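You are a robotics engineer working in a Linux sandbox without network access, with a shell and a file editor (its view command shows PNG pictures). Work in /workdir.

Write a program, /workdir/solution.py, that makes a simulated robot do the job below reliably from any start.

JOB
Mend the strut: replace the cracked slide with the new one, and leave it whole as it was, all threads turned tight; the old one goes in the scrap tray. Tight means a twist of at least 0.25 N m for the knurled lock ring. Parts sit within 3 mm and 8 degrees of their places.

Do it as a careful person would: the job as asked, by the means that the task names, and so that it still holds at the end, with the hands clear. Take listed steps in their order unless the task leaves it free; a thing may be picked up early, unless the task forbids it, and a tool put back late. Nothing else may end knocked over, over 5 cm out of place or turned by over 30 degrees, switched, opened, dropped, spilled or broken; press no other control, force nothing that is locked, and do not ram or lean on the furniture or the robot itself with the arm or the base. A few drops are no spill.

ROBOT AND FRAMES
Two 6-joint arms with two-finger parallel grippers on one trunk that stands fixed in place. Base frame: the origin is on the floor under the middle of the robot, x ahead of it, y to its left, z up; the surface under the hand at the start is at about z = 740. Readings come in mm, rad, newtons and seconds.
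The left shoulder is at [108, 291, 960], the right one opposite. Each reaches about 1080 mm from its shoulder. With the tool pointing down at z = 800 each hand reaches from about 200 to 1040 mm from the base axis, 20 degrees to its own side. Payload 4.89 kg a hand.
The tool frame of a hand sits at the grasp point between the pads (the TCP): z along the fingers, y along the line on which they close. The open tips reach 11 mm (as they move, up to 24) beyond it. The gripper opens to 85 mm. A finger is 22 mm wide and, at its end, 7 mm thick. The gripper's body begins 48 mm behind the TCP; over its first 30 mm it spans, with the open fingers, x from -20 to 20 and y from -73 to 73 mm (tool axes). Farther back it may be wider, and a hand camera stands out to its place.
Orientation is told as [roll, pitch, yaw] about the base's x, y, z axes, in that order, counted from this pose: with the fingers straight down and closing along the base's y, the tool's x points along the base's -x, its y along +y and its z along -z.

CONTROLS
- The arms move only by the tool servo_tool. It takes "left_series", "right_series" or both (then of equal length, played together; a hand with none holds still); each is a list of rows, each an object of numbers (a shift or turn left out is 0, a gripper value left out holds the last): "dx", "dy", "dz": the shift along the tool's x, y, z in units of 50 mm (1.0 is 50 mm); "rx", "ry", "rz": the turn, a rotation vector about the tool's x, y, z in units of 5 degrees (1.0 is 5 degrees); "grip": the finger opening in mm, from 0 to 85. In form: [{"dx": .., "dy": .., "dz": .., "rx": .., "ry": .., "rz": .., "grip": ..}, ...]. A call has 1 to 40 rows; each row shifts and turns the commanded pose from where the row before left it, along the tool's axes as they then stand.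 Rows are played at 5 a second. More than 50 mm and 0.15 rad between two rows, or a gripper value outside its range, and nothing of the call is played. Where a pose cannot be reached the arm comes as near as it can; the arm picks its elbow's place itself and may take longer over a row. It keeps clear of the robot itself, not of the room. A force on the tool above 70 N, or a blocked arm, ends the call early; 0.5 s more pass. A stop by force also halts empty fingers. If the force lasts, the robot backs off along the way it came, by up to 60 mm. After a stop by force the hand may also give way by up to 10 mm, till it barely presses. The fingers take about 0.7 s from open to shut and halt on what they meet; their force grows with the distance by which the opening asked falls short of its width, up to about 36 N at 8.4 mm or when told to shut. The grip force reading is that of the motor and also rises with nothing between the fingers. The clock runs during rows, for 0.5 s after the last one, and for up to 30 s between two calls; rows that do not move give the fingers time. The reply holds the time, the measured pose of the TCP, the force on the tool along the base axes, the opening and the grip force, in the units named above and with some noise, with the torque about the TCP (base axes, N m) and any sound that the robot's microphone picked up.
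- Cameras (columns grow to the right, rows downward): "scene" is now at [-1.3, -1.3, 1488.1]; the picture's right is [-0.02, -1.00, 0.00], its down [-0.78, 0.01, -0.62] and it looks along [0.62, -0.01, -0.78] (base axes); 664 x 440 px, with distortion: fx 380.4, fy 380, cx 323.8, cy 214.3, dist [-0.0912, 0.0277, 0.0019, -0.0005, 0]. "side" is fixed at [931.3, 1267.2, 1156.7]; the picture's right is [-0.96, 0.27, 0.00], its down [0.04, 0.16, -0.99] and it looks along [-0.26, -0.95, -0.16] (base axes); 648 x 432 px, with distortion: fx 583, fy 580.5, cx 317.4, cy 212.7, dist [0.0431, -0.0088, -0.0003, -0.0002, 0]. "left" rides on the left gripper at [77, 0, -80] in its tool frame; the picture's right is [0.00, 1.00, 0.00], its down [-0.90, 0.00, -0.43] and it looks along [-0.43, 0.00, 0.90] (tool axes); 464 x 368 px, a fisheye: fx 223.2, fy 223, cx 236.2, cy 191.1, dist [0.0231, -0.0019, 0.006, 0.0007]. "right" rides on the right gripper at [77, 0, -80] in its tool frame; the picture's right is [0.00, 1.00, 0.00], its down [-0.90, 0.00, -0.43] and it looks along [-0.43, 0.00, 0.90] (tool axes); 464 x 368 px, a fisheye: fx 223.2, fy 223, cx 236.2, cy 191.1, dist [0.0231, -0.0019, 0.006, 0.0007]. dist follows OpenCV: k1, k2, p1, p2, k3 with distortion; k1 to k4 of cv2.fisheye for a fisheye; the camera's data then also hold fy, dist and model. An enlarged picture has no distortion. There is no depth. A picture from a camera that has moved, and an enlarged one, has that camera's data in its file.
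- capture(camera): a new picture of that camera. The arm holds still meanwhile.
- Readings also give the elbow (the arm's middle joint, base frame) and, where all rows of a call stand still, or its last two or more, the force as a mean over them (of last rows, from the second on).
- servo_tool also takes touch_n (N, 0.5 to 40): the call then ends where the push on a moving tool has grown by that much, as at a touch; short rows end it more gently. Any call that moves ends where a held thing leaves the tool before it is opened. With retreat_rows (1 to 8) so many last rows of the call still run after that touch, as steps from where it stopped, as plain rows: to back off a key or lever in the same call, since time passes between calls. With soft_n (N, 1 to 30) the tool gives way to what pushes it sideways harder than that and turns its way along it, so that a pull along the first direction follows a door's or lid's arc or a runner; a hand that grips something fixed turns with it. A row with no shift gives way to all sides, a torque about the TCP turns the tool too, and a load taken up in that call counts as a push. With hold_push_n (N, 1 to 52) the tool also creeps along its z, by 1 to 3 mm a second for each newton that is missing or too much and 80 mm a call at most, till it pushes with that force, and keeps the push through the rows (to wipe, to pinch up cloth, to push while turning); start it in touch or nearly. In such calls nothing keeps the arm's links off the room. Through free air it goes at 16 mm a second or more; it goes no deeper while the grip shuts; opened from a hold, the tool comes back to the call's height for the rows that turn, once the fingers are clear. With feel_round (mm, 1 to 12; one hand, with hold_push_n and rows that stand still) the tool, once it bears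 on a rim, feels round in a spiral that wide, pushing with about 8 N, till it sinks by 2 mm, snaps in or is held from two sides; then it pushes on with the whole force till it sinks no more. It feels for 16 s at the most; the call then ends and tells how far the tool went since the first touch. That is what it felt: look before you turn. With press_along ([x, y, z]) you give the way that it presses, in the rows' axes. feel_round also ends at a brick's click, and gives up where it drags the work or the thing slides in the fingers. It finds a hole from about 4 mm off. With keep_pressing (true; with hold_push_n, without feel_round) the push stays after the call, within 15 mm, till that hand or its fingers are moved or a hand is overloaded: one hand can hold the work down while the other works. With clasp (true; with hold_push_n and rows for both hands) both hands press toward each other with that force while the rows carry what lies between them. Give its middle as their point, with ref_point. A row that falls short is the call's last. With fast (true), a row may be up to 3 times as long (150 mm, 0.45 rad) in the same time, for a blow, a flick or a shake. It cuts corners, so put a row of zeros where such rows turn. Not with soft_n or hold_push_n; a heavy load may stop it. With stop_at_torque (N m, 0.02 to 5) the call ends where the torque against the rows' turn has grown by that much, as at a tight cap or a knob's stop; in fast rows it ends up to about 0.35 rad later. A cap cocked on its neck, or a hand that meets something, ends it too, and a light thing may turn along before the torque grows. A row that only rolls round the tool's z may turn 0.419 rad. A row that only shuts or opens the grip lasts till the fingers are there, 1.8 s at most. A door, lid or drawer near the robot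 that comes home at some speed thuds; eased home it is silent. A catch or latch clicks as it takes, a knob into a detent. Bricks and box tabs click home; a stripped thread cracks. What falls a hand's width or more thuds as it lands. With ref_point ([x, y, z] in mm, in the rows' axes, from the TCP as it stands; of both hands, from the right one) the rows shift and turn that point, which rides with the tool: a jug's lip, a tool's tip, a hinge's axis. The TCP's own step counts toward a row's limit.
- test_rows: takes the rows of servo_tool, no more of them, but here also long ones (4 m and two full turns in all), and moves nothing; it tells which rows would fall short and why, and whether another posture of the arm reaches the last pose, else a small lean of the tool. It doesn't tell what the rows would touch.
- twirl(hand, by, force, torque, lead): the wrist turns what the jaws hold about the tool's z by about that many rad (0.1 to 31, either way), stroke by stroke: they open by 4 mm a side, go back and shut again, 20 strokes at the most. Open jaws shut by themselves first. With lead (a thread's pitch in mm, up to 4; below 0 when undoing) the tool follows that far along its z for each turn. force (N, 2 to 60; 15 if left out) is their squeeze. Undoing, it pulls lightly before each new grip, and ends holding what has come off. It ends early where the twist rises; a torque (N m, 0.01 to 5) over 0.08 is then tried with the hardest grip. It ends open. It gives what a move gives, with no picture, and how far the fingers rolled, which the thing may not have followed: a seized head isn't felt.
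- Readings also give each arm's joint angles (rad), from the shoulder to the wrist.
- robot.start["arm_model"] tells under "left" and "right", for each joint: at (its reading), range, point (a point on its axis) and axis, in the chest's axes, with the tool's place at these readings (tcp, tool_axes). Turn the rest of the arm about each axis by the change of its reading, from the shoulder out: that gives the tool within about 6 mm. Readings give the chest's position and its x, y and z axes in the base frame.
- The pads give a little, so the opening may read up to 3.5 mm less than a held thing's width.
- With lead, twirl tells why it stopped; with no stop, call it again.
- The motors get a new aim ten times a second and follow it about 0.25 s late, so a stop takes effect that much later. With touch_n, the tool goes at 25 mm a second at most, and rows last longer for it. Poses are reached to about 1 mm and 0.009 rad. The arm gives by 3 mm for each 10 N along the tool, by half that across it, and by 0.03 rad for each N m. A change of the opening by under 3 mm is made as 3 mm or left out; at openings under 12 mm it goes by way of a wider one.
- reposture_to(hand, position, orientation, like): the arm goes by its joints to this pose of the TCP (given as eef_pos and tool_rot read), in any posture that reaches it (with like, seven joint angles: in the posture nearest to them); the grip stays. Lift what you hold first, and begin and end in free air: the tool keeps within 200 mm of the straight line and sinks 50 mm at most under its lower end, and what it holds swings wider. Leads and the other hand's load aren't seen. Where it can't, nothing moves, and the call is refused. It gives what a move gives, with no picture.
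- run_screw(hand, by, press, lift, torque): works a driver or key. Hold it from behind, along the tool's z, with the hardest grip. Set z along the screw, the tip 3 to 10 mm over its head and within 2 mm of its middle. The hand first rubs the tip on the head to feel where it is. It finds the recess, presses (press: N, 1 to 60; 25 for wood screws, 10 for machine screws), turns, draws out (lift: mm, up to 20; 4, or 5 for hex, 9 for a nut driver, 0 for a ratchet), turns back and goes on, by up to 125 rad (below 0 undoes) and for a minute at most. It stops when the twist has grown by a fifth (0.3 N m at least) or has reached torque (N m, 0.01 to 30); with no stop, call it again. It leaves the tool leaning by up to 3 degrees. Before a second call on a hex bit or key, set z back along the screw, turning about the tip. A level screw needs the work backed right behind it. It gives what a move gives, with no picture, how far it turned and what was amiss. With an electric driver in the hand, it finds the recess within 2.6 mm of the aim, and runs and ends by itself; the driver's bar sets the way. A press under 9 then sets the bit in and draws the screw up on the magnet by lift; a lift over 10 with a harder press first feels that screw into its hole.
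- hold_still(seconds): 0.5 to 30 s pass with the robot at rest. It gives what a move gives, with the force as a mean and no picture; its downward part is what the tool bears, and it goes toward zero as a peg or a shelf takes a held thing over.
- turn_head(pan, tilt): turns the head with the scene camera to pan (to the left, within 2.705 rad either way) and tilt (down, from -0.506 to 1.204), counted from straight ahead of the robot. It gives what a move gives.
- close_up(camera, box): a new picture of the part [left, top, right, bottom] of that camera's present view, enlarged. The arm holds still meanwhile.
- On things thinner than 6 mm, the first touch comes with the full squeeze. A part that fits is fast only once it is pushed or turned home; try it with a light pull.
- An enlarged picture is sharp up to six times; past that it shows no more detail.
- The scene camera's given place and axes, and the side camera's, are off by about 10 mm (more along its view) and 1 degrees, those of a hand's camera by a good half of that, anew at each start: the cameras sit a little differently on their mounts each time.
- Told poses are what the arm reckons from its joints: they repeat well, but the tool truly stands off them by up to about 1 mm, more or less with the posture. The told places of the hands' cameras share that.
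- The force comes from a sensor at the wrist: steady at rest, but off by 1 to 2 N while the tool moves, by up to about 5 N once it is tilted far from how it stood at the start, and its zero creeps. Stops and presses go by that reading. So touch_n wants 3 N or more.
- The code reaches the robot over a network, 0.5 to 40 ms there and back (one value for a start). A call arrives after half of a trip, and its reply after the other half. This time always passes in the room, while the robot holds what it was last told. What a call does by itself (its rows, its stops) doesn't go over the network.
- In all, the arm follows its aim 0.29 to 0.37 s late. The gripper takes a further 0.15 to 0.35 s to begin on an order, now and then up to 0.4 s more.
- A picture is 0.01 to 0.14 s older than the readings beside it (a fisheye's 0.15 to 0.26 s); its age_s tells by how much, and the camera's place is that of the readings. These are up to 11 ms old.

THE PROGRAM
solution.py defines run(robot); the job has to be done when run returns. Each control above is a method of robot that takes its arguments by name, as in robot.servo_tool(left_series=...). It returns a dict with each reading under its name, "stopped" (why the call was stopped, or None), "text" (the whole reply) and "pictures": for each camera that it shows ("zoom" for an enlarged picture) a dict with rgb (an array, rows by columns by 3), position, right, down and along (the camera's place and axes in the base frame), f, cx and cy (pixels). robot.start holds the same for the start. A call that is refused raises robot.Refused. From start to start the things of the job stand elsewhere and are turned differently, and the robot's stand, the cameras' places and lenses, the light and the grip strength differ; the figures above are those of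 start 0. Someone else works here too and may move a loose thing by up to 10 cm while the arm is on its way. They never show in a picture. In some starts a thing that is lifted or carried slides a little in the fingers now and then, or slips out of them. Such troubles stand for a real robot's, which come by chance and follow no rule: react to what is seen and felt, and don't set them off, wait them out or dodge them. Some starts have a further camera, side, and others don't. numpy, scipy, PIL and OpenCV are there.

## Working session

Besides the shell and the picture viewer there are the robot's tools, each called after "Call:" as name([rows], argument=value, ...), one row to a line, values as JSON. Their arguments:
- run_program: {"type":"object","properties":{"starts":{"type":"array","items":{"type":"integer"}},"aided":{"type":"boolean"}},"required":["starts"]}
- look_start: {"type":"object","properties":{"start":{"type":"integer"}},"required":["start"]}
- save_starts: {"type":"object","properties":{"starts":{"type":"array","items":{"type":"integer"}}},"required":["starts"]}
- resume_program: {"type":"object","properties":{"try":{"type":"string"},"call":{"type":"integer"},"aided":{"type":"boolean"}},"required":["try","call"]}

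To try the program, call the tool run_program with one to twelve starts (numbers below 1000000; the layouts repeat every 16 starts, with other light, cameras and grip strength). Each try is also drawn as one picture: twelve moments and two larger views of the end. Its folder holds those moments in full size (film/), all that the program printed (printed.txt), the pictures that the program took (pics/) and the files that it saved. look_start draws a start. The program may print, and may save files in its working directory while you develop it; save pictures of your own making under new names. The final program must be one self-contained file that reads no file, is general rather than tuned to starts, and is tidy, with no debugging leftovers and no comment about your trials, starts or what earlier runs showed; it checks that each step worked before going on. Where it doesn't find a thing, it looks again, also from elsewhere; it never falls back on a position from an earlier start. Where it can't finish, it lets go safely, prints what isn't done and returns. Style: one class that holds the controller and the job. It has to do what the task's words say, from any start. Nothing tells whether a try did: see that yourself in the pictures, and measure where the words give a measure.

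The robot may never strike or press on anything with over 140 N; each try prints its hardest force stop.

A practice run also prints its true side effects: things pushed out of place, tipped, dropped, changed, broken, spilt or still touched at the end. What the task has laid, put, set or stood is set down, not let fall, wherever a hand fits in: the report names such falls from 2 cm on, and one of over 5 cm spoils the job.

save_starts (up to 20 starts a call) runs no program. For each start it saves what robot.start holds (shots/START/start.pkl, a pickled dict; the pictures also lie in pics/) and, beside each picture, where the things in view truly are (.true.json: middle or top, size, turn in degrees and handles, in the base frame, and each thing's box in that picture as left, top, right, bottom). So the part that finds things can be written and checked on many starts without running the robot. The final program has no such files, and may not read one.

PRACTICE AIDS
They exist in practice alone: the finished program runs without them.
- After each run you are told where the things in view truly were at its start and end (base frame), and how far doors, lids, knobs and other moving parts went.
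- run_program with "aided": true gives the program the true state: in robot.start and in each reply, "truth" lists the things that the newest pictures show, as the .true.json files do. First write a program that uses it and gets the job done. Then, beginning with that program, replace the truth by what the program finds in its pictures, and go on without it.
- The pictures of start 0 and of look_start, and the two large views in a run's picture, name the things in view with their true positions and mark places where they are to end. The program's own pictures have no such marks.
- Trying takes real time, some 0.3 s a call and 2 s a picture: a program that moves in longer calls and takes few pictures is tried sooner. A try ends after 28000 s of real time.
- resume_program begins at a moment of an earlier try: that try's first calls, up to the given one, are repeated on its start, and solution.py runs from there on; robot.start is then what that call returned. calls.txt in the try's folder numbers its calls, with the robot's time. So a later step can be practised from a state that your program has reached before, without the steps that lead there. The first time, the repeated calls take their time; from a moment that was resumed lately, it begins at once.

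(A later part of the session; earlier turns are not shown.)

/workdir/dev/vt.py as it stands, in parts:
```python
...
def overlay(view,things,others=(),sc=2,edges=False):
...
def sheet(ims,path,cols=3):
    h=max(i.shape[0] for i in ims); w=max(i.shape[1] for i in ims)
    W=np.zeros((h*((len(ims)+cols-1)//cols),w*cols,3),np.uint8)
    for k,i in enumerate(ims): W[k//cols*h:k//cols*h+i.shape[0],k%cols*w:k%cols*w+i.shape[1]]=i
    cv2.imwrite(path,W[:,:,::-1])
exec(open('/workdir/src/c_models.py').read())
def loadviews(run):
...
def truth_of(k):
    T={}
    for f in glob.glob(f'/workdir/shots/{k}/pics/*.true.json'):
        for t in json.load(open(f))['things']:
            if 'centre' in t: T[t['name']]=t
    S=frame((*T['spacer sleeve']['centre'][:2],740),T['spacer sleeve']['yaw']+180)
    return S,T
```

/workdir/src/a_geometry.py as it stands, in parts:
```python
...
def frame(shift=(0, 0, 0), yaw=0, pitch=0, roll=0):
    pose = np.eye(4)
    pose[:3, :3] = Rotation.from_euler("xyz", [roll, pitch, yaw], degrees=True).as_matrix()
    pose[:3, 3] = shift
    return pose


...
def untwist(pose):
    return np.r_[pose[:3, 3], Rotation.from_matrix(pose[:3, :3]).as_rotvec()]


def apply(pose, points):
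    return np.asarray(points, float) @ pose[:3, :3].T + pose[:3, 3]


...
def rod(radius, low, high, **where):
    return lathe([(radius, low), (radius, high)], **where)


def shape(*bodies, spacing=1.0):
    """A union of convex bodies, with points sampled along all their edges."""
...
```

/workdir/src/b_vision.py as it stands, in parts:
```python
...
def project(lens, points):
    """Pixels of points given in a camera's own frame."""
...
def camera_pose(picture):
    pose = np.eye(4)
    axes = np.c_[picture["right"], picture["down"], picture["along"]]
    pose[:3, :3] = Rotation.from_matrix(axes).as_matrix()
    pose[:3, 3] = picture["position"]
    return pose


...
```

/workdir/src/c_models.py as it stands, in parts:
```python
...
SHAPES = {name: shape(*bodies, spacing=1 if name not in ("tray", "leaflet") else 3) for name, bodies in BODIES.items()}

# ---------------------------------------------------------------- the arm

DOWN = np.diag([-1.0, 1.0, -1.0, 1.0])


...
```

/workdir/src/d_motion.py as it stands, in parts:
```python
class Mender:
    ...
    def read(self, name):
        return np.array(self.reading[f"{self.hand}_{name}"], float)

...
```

View /workdir/view/b.png

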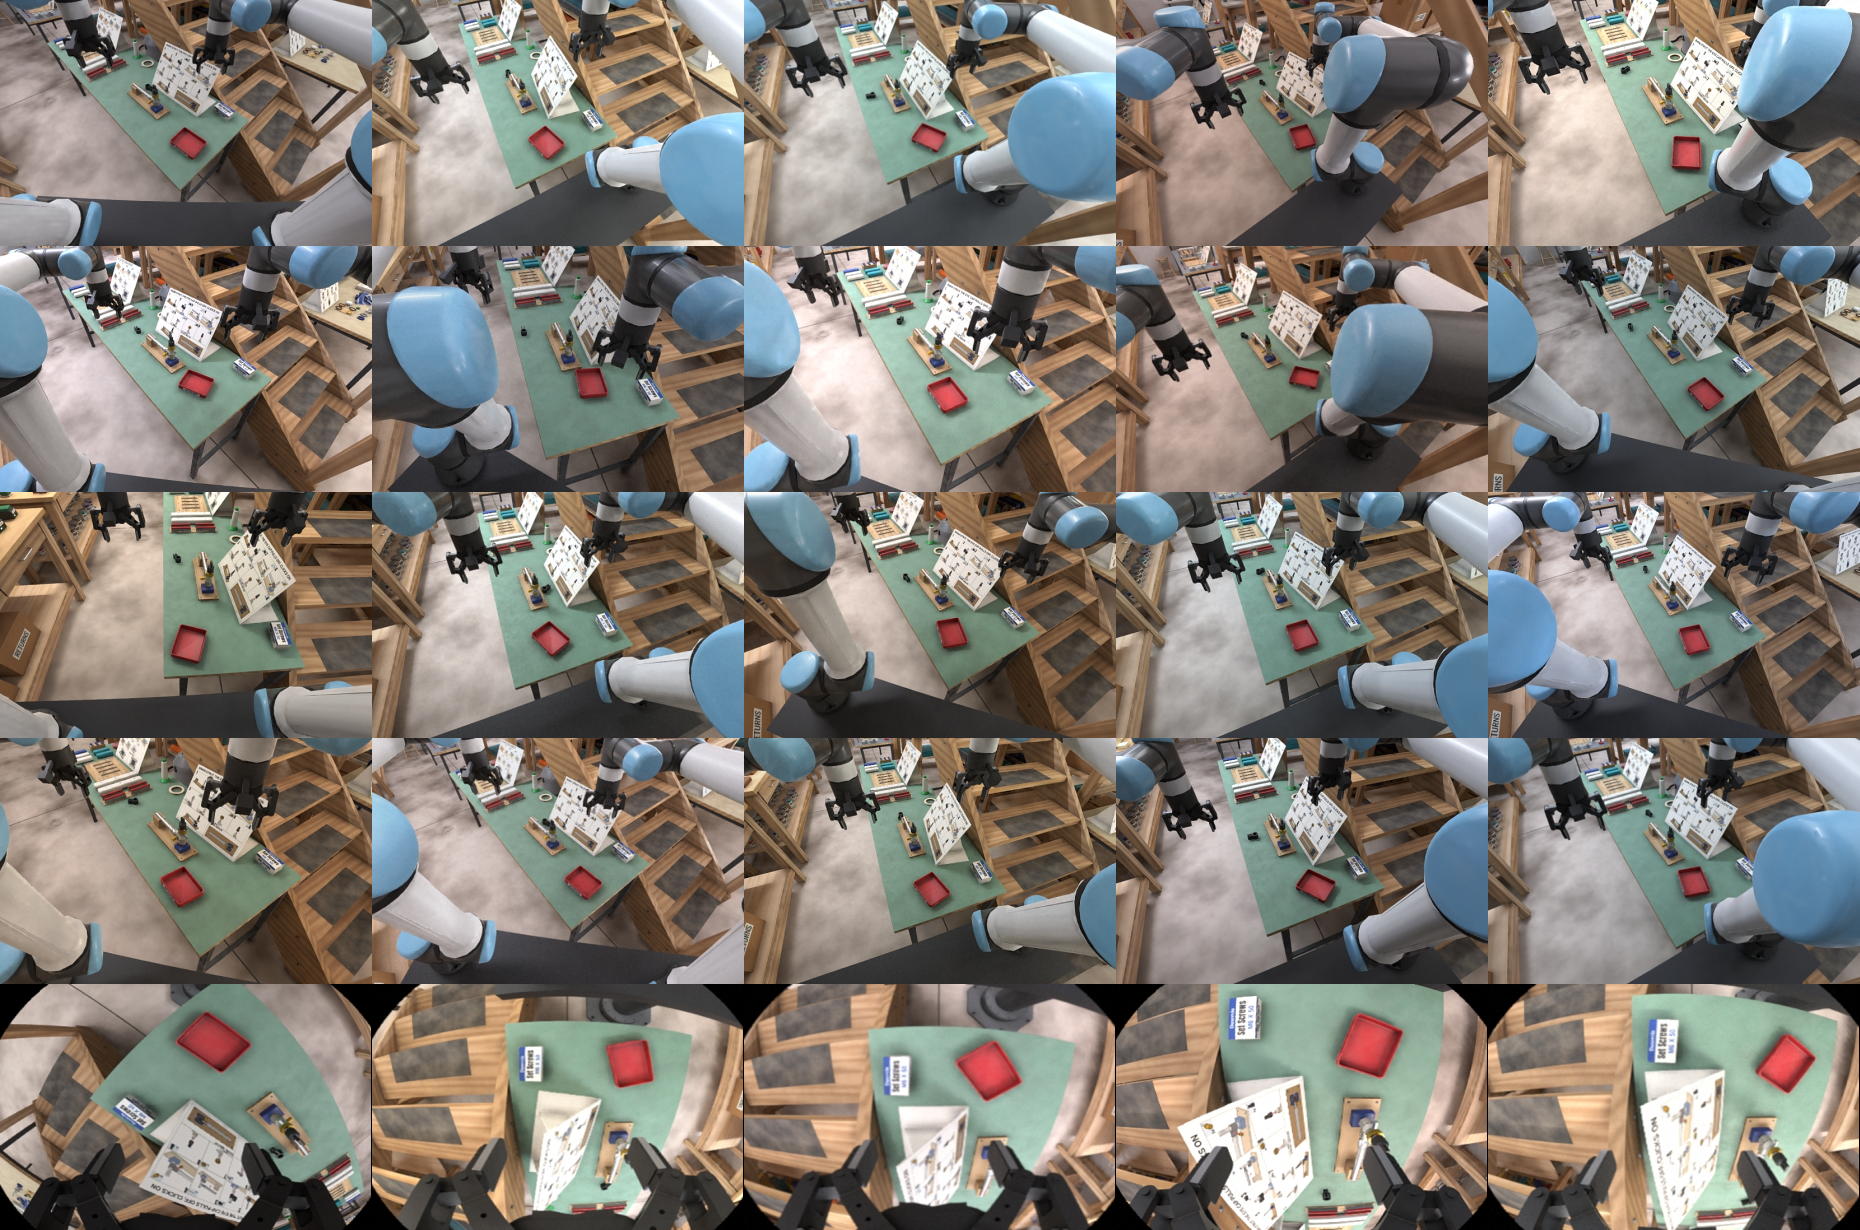

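```bash
cd /workdir; cat >> src/b_vision.py <<'E'


def colours(rgb):
    """How much each pixel looks like each kind of surface, from 0 to 1."""
    image = cv2.GaussianBlur(rgb.astype(np.float32), (0, 0), 0.7)
    light = image.sum(2)
    r, g, b = np.moveaxis(image, 2, 0) / (light + 30)

    def over(value, level, blur=0.04):
        return np.clip((value - level) / blur + 0.5, 0, 1)

    green = over(g - r, 0.03, 0.03) * over(g - b, -0.005, 0.03)
    light /= np.percentile(light[green > 0.8], 65) if (green > 0.8).sum() > 300 else 350
    plain = (1 - green) * over(0.09, np.maximum(np.abs(r - b), np.abs(r - g)))
    return {"mat": green * over(light, 0.25, 0.1),
            "wood": over(r - b, 0.08) * over(r - g, 0.02) * over(0.17, r - g) * over(0.17, g - b),
            "gold": over(g - b, 0.15) * over(r - g, -0.02),
            "blue": over(b - r, 0.11) * over(b - g, 0.07),
            "red": over(r - g, 0.2, 0.08) * over(0.08, g - b),
            "pale": plain * over(light, 0.8, 0.3),
            "grey": plain * over(light, 0.45, 0.2),
            "dark": over(0.5, light, 0.2) * over(0.07, g - r)}


def unoccluded(view):
    """A mask of the picture without the gripper and a fisheye's black corners."""
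    mask = np.ones(view["rgb"].shape[:2], np.uint8)
    for body, pose in view["hand"]:
        for solid in body.solids:
            edges = (solid.corners[:, None, None] + solid.corners[:, None] * [[[0]], [[1]]]) / [[[1]], [[2]]]
            pixels = project(view, apply(inv(view["pose"]) @ pose, edges.reshape(-1, 3)))
            cv2.fillConvexPoly(mask, cv2.convexHull(np.clip(pixels, -4e3, 4e3).astype(np.int32)), 0)
    if view.get("model") == "fisheye":
        rows, cols = np.indices(mask.shape)
        mask[np.hypot(cols - view["cx"], rows - view["cy"]) > 1.03 * view["f"]] = 0
    return mask.astype(np.float32)


def colour_at(views, colour, points):
    """For each view and point how much it shows that colour there; NaN where the view doesn't show the point."""
    layers = []
    for view in views:
        if "colours" not in view:
            view["colours"], view["open"] = colours(view["rgb"]), unoccluded(view)
        seen = apply(inv(view["pose"]), points)
        pixels = np.where(seen[..., 2:] > 20, project(view, seen), -9).astype(np.float32)
        pixels = pixels if pixels.ndim == 3 else pixels[None]
        value, valid = (cv2.remap(image, pixels, None, cv2.INTER_LINEAR) for image in (view["colours"][colour], view["open"]))
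        layers.append(np.where(valid > 0.99, value, np.nan).reshape(seen.shape[:-1]))
    return np.array(layers)


def seen_mean(values):
    return np.nansum(values, 0) / np.maximum(np.isfinite(values).sum(0), 1)


def plane_grid(centre, reach, cell):
    steps = np.arange(-(reach // cell), reach // cell + 1) * cell
    return np.stack(np.meshgrid(steps, steps, [0], indexing="ij"), -1)[:, :, 0] + np.asarray(centre, float)


def sweep(views, pattern, centre, reach, yaws, cell=5, keep=5):
    """The likeliest (score, pose) of a pattern on the bench. It lists (colour, height, places) that belong to a thing."""
    pad = int(max(norm(places, axis=1).max() for _, _, places in pattern) / cell) + 1
    grid = plane_grid(centre, reach + pad * cell, cell)
    size = len(grid) - 2 * pad
    maps = [seen_mean(colour_at(views, colour, grid + [0, 0, height])) for colour, height, _ in pattern]
    best, best_yaw = np.zeros((size, size)), np.zeros((size, size))
    for yaw in yaws:
        score = np.ones((size, size))
        for layer, (_, _, places) in zip(maps, pattern):
            offsets = np.round(places @ frame(yaw=yaw)[:2, :2].T / cell).astype(int) + pad
            score *= 0.1 + sum(layer[i:i + size, j:j + size] for i, j in offsets) / len(offsets)
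        best_yaw[score > best] = yaw
        best = np.maximum(best, score)
    grid, found = grid[pad:-pad, pad:-pad], []
    for _ in range(keep):
        top = np.unravel_index(best.argmax(), best.shape)
        found.append((best[top] ** (1 / len(pattern)) - 0.1, frame(grid[top], best_yaw[top])))
        best[norm(grid - grid[top], axis=2) < 35] = 0
    return found
E
python3 - <<'E'
s=open('src/c_models.py').read()
s=s.replace('''

# ---------------------------------------------------------------- the arm
''','''

def places(xs, ys):
    return np.array(list(product(xs, ys)), float)


def circle(radius, count=12):
    return rod(radius, 0, 0, sides=count)[:count, :2]


PATTERNS = {
    "stand": [("blue", 34, places((-19, 0, 19), (-23, 23))), ("gold", 126, circle(9, 6)), ("dark", 160, circle(6, 6)),
              ("wood", 12, places((-48, 70, 110, 150, 200, 248), (-40, 40))),
              ("mat", 0, np.vstack([places(range(-40, 260, 50), (-68, 68)), places((-80, 285), (-30, 0, 30))]))],
    "tray": [("red", 28, np.vstack([places((-70, 70), range(-50, 51, 25)), places(range(-50, 51, 25), (-55, 55))])),
             ("red", 5, places((-40, 0, 40), (-25, 25))),
             ("mat", 20, np.vstack([places((-92, 92), (-40, 0, 40)), places((-50, 0, 50), (-77, 77))]))],
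    "leaflet": [("pale", 10, places(range(-200, 201, 25), [-5])), ("pale", 130, places((-202, -105, 0, 105, 202), [-66])),
                ("pale", 255, places(range(-200, 201, 25), [-129])), ("mat", 0, places(range(-200, 201, 25), [14])),
                ("mat", 0, places((-228, 228), (-5, -25)))],
}


# ---------------------------------------------------------------- the arm
''')
open('src/c_models.py','w').write(s)
E
cat > dev/t5.py <<'E'
exec(open('dev/vt.py').read()); import time
ims=[]; TT={}
for k in range(36):
    st=pickle.load(open(f'shots/{k}/start.pkl','rb')); S,T=truth_of(k); TT.setdefault(k%16,{}).update(T); T=TT[k%16]
    p=st['pictures']['scene']; v=dict(p,pose=camera_pose(p),hand=[]); t=time.time()
    f=sweep([v],PATTERNS['stand'],(700,0,740),700,range(0,360,5)); d=untwist(inv(S)@f[0][1]); out=f'{k} strut {f[0][0]:.2f} {f[1][0]:.2f} {d[:2].round()} {np.degrees(d[5]):.0f} t{time.time()-t:.1f}'
    th=[(SHAPES['stand'],f[0][1])]
    for n,tn,off in (('tray','scrap tray',0),('leaflet','strut leaflet',96)):
        g=sweep([v],PATTERNS[n],f[0][1][:3,3],500,range(0,360,4)); th.append((SHAPES[n],g[0][1]))
        if tn in T:
            R=frame((*T[tn]['centre'][:2],740),T[tn]['yaw']+180)@frame((0,off,0)); d=untwist(inv(R)@g[0][1]); out+=f' | {n} {g[0][0]:.2f} {g[1][0]:.2f} {d[:2].round()} {np.degrees(d[5]):.0f}'
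    print(out)
    if k in(1,9,19,22): ims.append(overlay(v,th,sc=1)); C=v['colours']; ims.append((np.clip(sum(C[n][...,None]*np.array(c) for n,c in dict(mat=(0,120,0),wood=(150,90,40),gold=(255,255,0),blue=(0,0,255),red=(255,0,0),pale=(200,200,200),dark=(255,0,255)).items()),0,255)).astype(np.uint8))
sheet(ims,'view/a.png',2)
E
python3 dev/t5.py
```

```text
0 strut 0.79 0.36 [-11.   2.] 0 t0.3 | tray 0.99 0.79 [-3.  1.] 1 | leaflet 0.84 0.80 [10. -9.] -3
1 strut 0.76 0.34 [-20.  20.] -5 t0.2 | tray 0.92 0.77 [-2. 16.] -0 | leaflet 0.91 0.87 [-6. 19.] 1
2 strut 0.70 0.34 [-35.  10.] -5 t0.2 | leaflet 0.94 0.83 [-1.  7.] -1
3 strut 0.69 0.30 [-30.   5.] -5 t0.2
4 strut 0.77 0.33 [-15.   5.] -5 t0.2 | tray 0.96 0.78 [-8.  4.] 178 | leaflet 0.88 0.85 [-2. -1.] -3
5 strut 0.75 0.35 [-1. 13.] -5 t0.2 | tray 0.97 0.76 [3. 9.] 4
6 strut 0.81 0.35 [-5. -6.] 0 t0.2 | tray 0.90 0.77 [-11.  -3.] -3
7 strut 0.72 0.35 [-5.  2.] -5 t0.2 | tray 0.95 0.76 [ 5. -2.] -1
8 strut 0.70 0.33 [-10. -10.] -5 t0.2 | tray 0.89 0.75 [ -7. -11.] 0
9 strut 0.75 0.34 [-25.   9.] 0 t0.2 | tray 0.96 0.79 [-15.   6.] 0 | leaflet 0.82 0.79 [-8. -1.] -2
10 strut 0.77 0.37 [-25.  15.] -5 t0.2 | leaflet 0.88 0.83 [-16.  13.] -0
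11 strut 0.84 0.38 [-5.  0.] -5 t0.2 | tray 0.96 0.77 [ 3. -3.] -2 | leaflet 0.89 0.86 [-1. -6.] 1
12 strut 0.77 0.35 [ 7. -8.] -5 t0.2 | tray 0.96 0.80 [14. -6.] -1
13 strut 0.77 0.36 [-20.  10.] -5 t0.2 | tray 0.94 0.78 [-6.  8.] 178
14 strut 0.68 0.32 [-18.  16.] 0 t0.2 | tray 0.96 0.78 [-11.   5.] 0
15 strut 0.76 0.32 [-11.  23.] 0 t0.2 | tray 0.99 0.79 [-7. 20.] 1
16 strut 0.75 0.33 [14. 13.] 0 t0.2 | tray 0.96 0.78 [16. 17.] -3 | leaflet 0.86 0.83 [28.  8.] -3
17 strut 0.74 0.32 [-35.  20.] -5 t0.2 | tray 0.97 0.77 [-13.  14.] -0 | leaflet 0.93 0.85 [-21.  17.] 1
18 strut 0.78 0.33 [-5. 15.] -5 t0.2 | tray 0.96 0.78 [13.  6.] -0 | leaflet 0.94 0.85 [24. 12.] -1
19 strut 0.68 0.30 [-10.   0.] -5 t0.2 | tray 0.86 0.72 [4. 0.] -179 | leaflet 0.88 0.81 [15.  5.] -0
20 strut 0.78 0.34 [-10.  15.] 0 t0.2 | tray 0.99 0.79 [-8.  4.] -178 | leaflet 0.91 0.85 [3. 4.] 1
21 strut 0.75 0.33 [-4.  3.] -15 t0.2 | tray 0.95 0.76 [0. 2.] -0
22 strut 0.82 0.36 [  6. -24.] -5 t0.2 | tray 0.92 0.79 [ 14. -21.] -3
23 strut 0.75 0.34 [ 6. 13.] 0 t0.2 | tray 0.97 0.78 [8. 8.] -1
24 strut 0.76 0.34 [10. 15.] -5 t0.2 | tray 0.84 0.74 [17.  1.] 4
25 strut 0.74 0.35 [-4.  2.] 0 t0.2 | tray 0.99 0.78 [-0.  5.] 0 | leaflet 0.90 0.84 [18. -8.] -2
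26 strut 0.85 0.41 [-10.   5.] -5 t0.2 | leaflet 0.88 0.85 [-2.  3.] -0
27 strut 0.75 0.34 [-10.  15.] -5 t0.2 | tray 0.92 0.75 [ 4. 12.] -2 | leaflet 0.88 0.82 [-11.  14.] 1
28 strut 0.73 0.35 [-18.  16.] 0 t0.2 | tray 0.98 0.76 [-5. 11.] -1
29 strut 0.79 0.35 [-10.   5.] -5 t0.2 | tray 0.97 0.78 [-1.  3.] 2
30 strut 0.71 0.32 [-11.  16.] 0 t0.2 | tray 0.96 0.77 [-2. 10.] 0
31 strut 0.76 0.37 [0. 6.] -5 t0.2 | tray 0.94 0.79 [ 8. -0.] 1
32 strut 0.70 0.35 [-21.  -1.] 0 t0.2 | tray 0.93 0.78 [-8. -9.] 1 | leaflet 0.80 0.75 [ -8. -12.] 1
33 strut 0.75 0.35 [-20.   5.] -5 t0.2 | tray 0.97 0.78 [-11.   3.] -0 | leaflet 0.93 0.87 [-19.   2.] 1
34 strut 0.81 0.36 [-15.   5.] -5 t0.2 | tray 0.98 0.79 [-4.  0.] -0 | leaflet 0.87 0.79 [14.  2.] -1
35 strut 0.72 0.33 [-15. -20.] 15 t0.2 | tray 0.98 0.78 [  2. -27.] -179 | leaflet 0.92 0.81 [  3. -29.] -0
```

View /workdir/view/a.png

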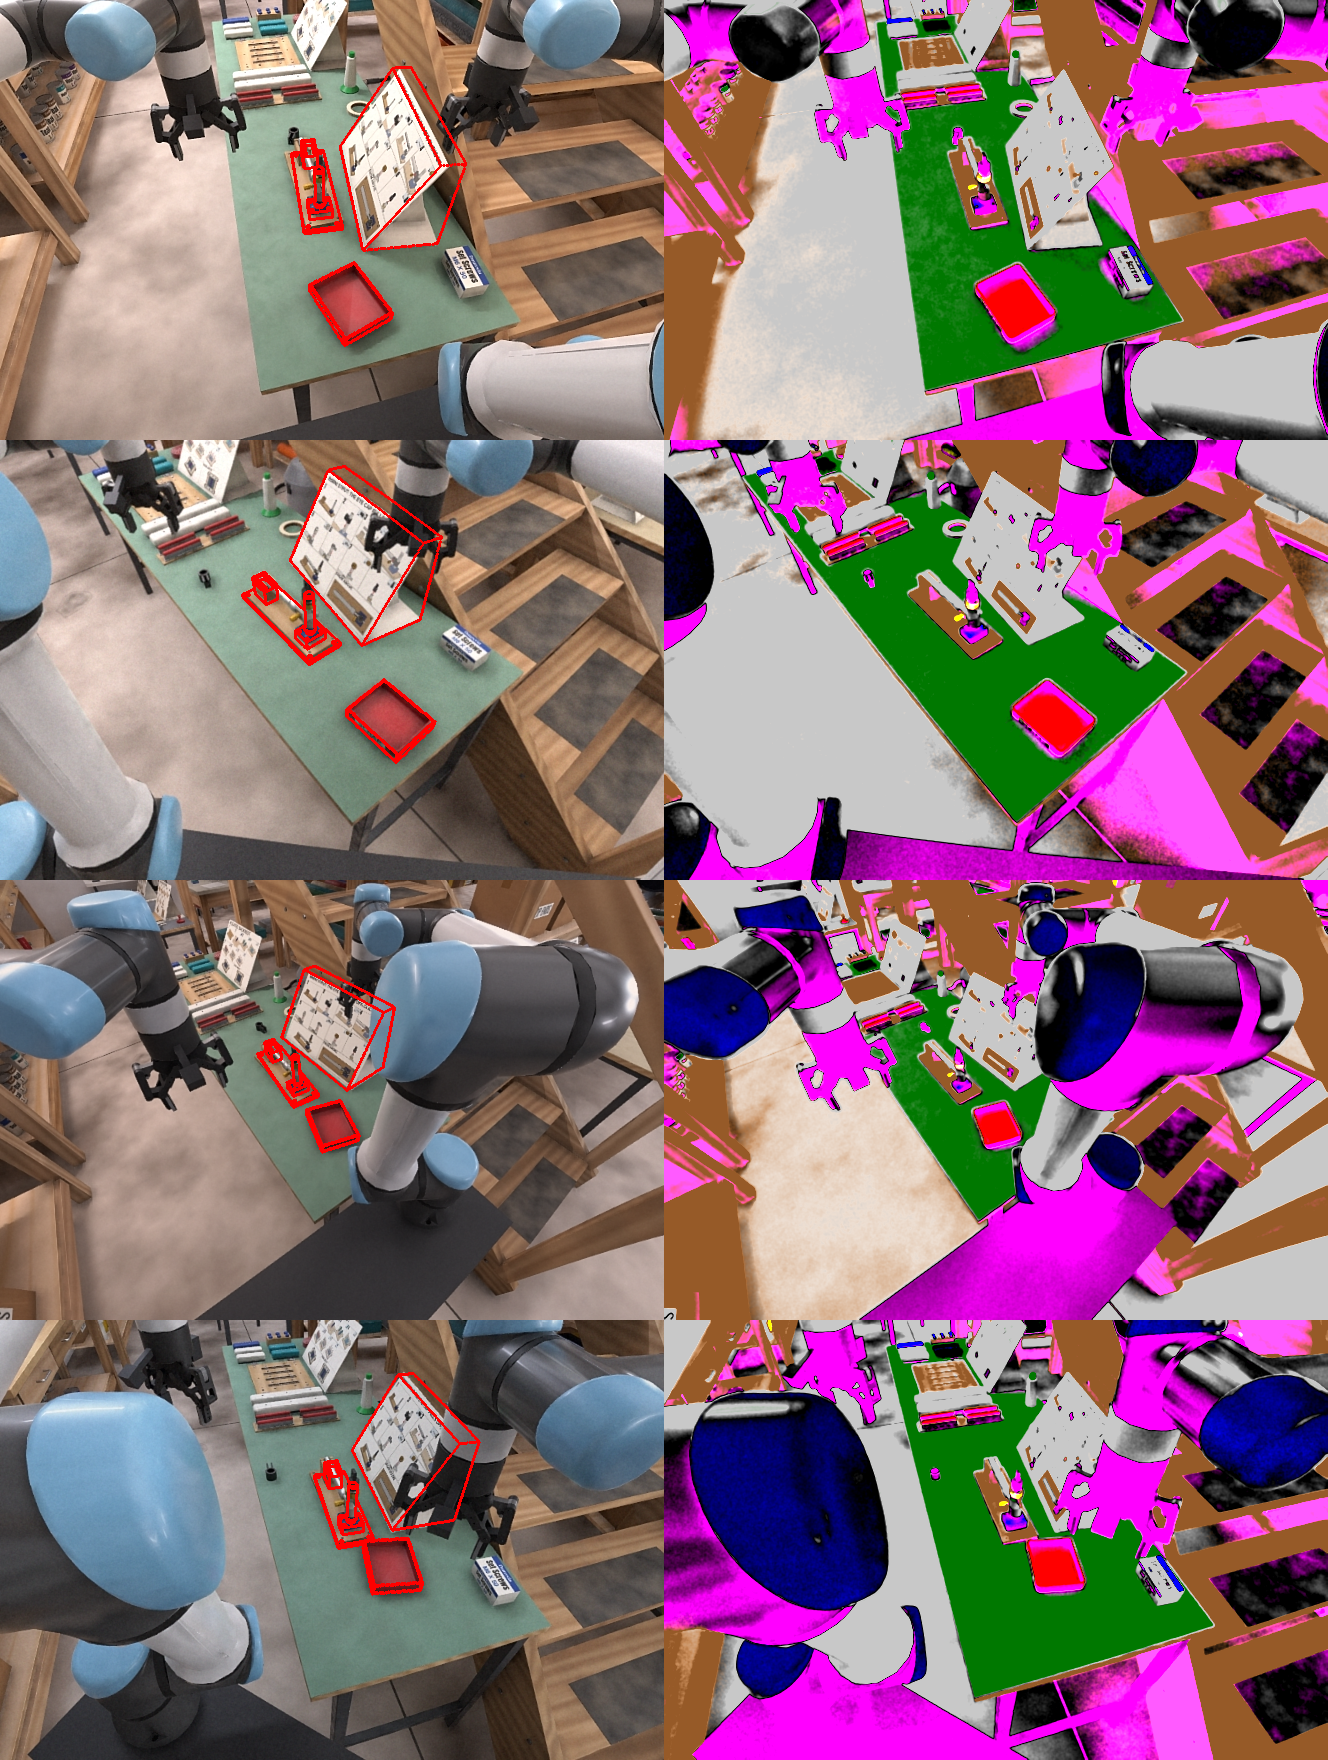

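```bash
cd /workdir; python3 - <<'E'
exec(open('dev/vt.py').read())
R=[]
for k in range(36):
    st=pickle.load(open(f'shots/{k}/start.pkl','rb'))
    for c in('scene','right'):
        im=st['pictures'][c]['rgb']; C=colours(im); m=np.median(im[C['mat']>.8],0); R.append([*(m/m.sum()),m.sum()])
R=np.array(R); np.set_printoptions(precision=3); print(R[::2].mean(0),R[::2].min(0),R[::2].max(0)); print(R[1::2].mean(0),R[1::2].min(0),R[1::2].max(0))
for k in range(16):
    st=pickle.load(open(f'shots/{k}/start.pkl','rb')); S,T=truth_of(k); print(k,S[:2,3],st['left_eef_pos'],st['right_eef_pos'],apply(inv(S),T['new slide']['centre'])[:2].round(),(T['new slide']['yaw']-T['spacer sleeve']['yaw']+180)%360-180)
E
```

```text
[  0.3     0.369   0.332 414.167] [  0.284   0.364   0.309 344.   ] [  0.317   0.376   0.346 492.   ]
[  0.301   0.368   0.331 455.083] [  0.289   0.363   0.315 353.   ] [  0.319   0.377   0.343 542.   ]
0 [689. 131.] [614.9, 484.7, 1098.5] [551.0, -102.0, 1095.4] [191. -86.] -172.0
1 [ 680. -195.] [559.0, 40.3, 1084.8] [437.6, -401.2, 1109.7] [334.   7.] 155.0
2 [ 730. -245.] [472.3, 44.9, 1151.0] [552.4, -389.7, 1174.4] [145. 141.] 85.0
3 [ 630. -395.] [474.0, -12.4, 1130.1] [412.1, -543.2, 1173.4] [418. -66.] -171.0
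4 [ 630. -345.] [473.3, -31.4, 1107.2] [426.0, -446.9, 1116.4] [458.  85.] -69.0
5 [760. 131.] [624.6, 455.4, 1135.0] [551.1, -102.7, 1135.5] [399.  -7.] -1.0
6 [689. 343.] [455.9, 529.8, 1120.3] [474.5, 18.3, 1102.5] [288. 169.] -3.0
7 [760. 202.] [613.0, 513.5, 1136.6] [472.3, -40.2, 1130.8] [437.  14.] -48.0
8 [ 730. -345.] [473.3, -32.2, 1142.7] [443.6, -458.3, 1110.6] [322.  43.] -159.0
9 [689. 131.] [647.2, 436.0, 1084.7] [556.6, -66.5, 1089.2] [389. 110.] 166.0
10 [ 680. -195.] [465.0, 93.2, 1170.8] [504.3, -324.3, 1151.1] [263. 143.] 27.0
11 [ 680. -195.] [466.7, 85.5, 1151.6] [471.1, -419.5, 1086.1] [ 71. -79.] -63.0
12 [689. 131.] [502.6, 320.3, 1089.5] [547.0, -122.5, 1143.0] [271.  95.] -176.0
13 [ 730. -245.] [554.2, 81.3, 1096.8] [449.7, -436.8, 1138.5] [327.  39.] -70.0
14 [689. 202.] [463.4, 439.0, 1130.1] [555.2, -75.3, 1103.3] [425.  -5.] 161.0
15 [689. 131.] [602.8, 503.9, 1094.4] [473.3, -30.1, 1149.1] [482.  23.] 52.0
```

```bash
cd /workdir; ls; wc -l src/* dev/*
```

```text
dev
mk.sh
mont.py
pics
runs
shots
show.sh
solution.py
src
start0
view
   99 src/a_geometry.py
  211 src/b_vision.py
  126 src/c_models.py
  163 src/d_motion.py
   30 dev/dev.py
   55 dev/dims.py
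   18 dev/e1.py
   14 dev/e10.py
   12 dev/e11.py
   21 dev/e2.py
   15 dev/e3.py
    8 dev/e4.py
   21 dev/e5.py
   14 dev/e6.py
    9 dev/e7.py
   11 dev/e8.py
   12 dev/e9.py
   99 dev/lib.py
    6 dev/t1.py
   26 dev/t2.py
   20 dev/t3.py
    9 dev/t4.py
   14 dev/t5.py
   33 dev/vt.py
   19 dev/x1.py
 1065 total
```

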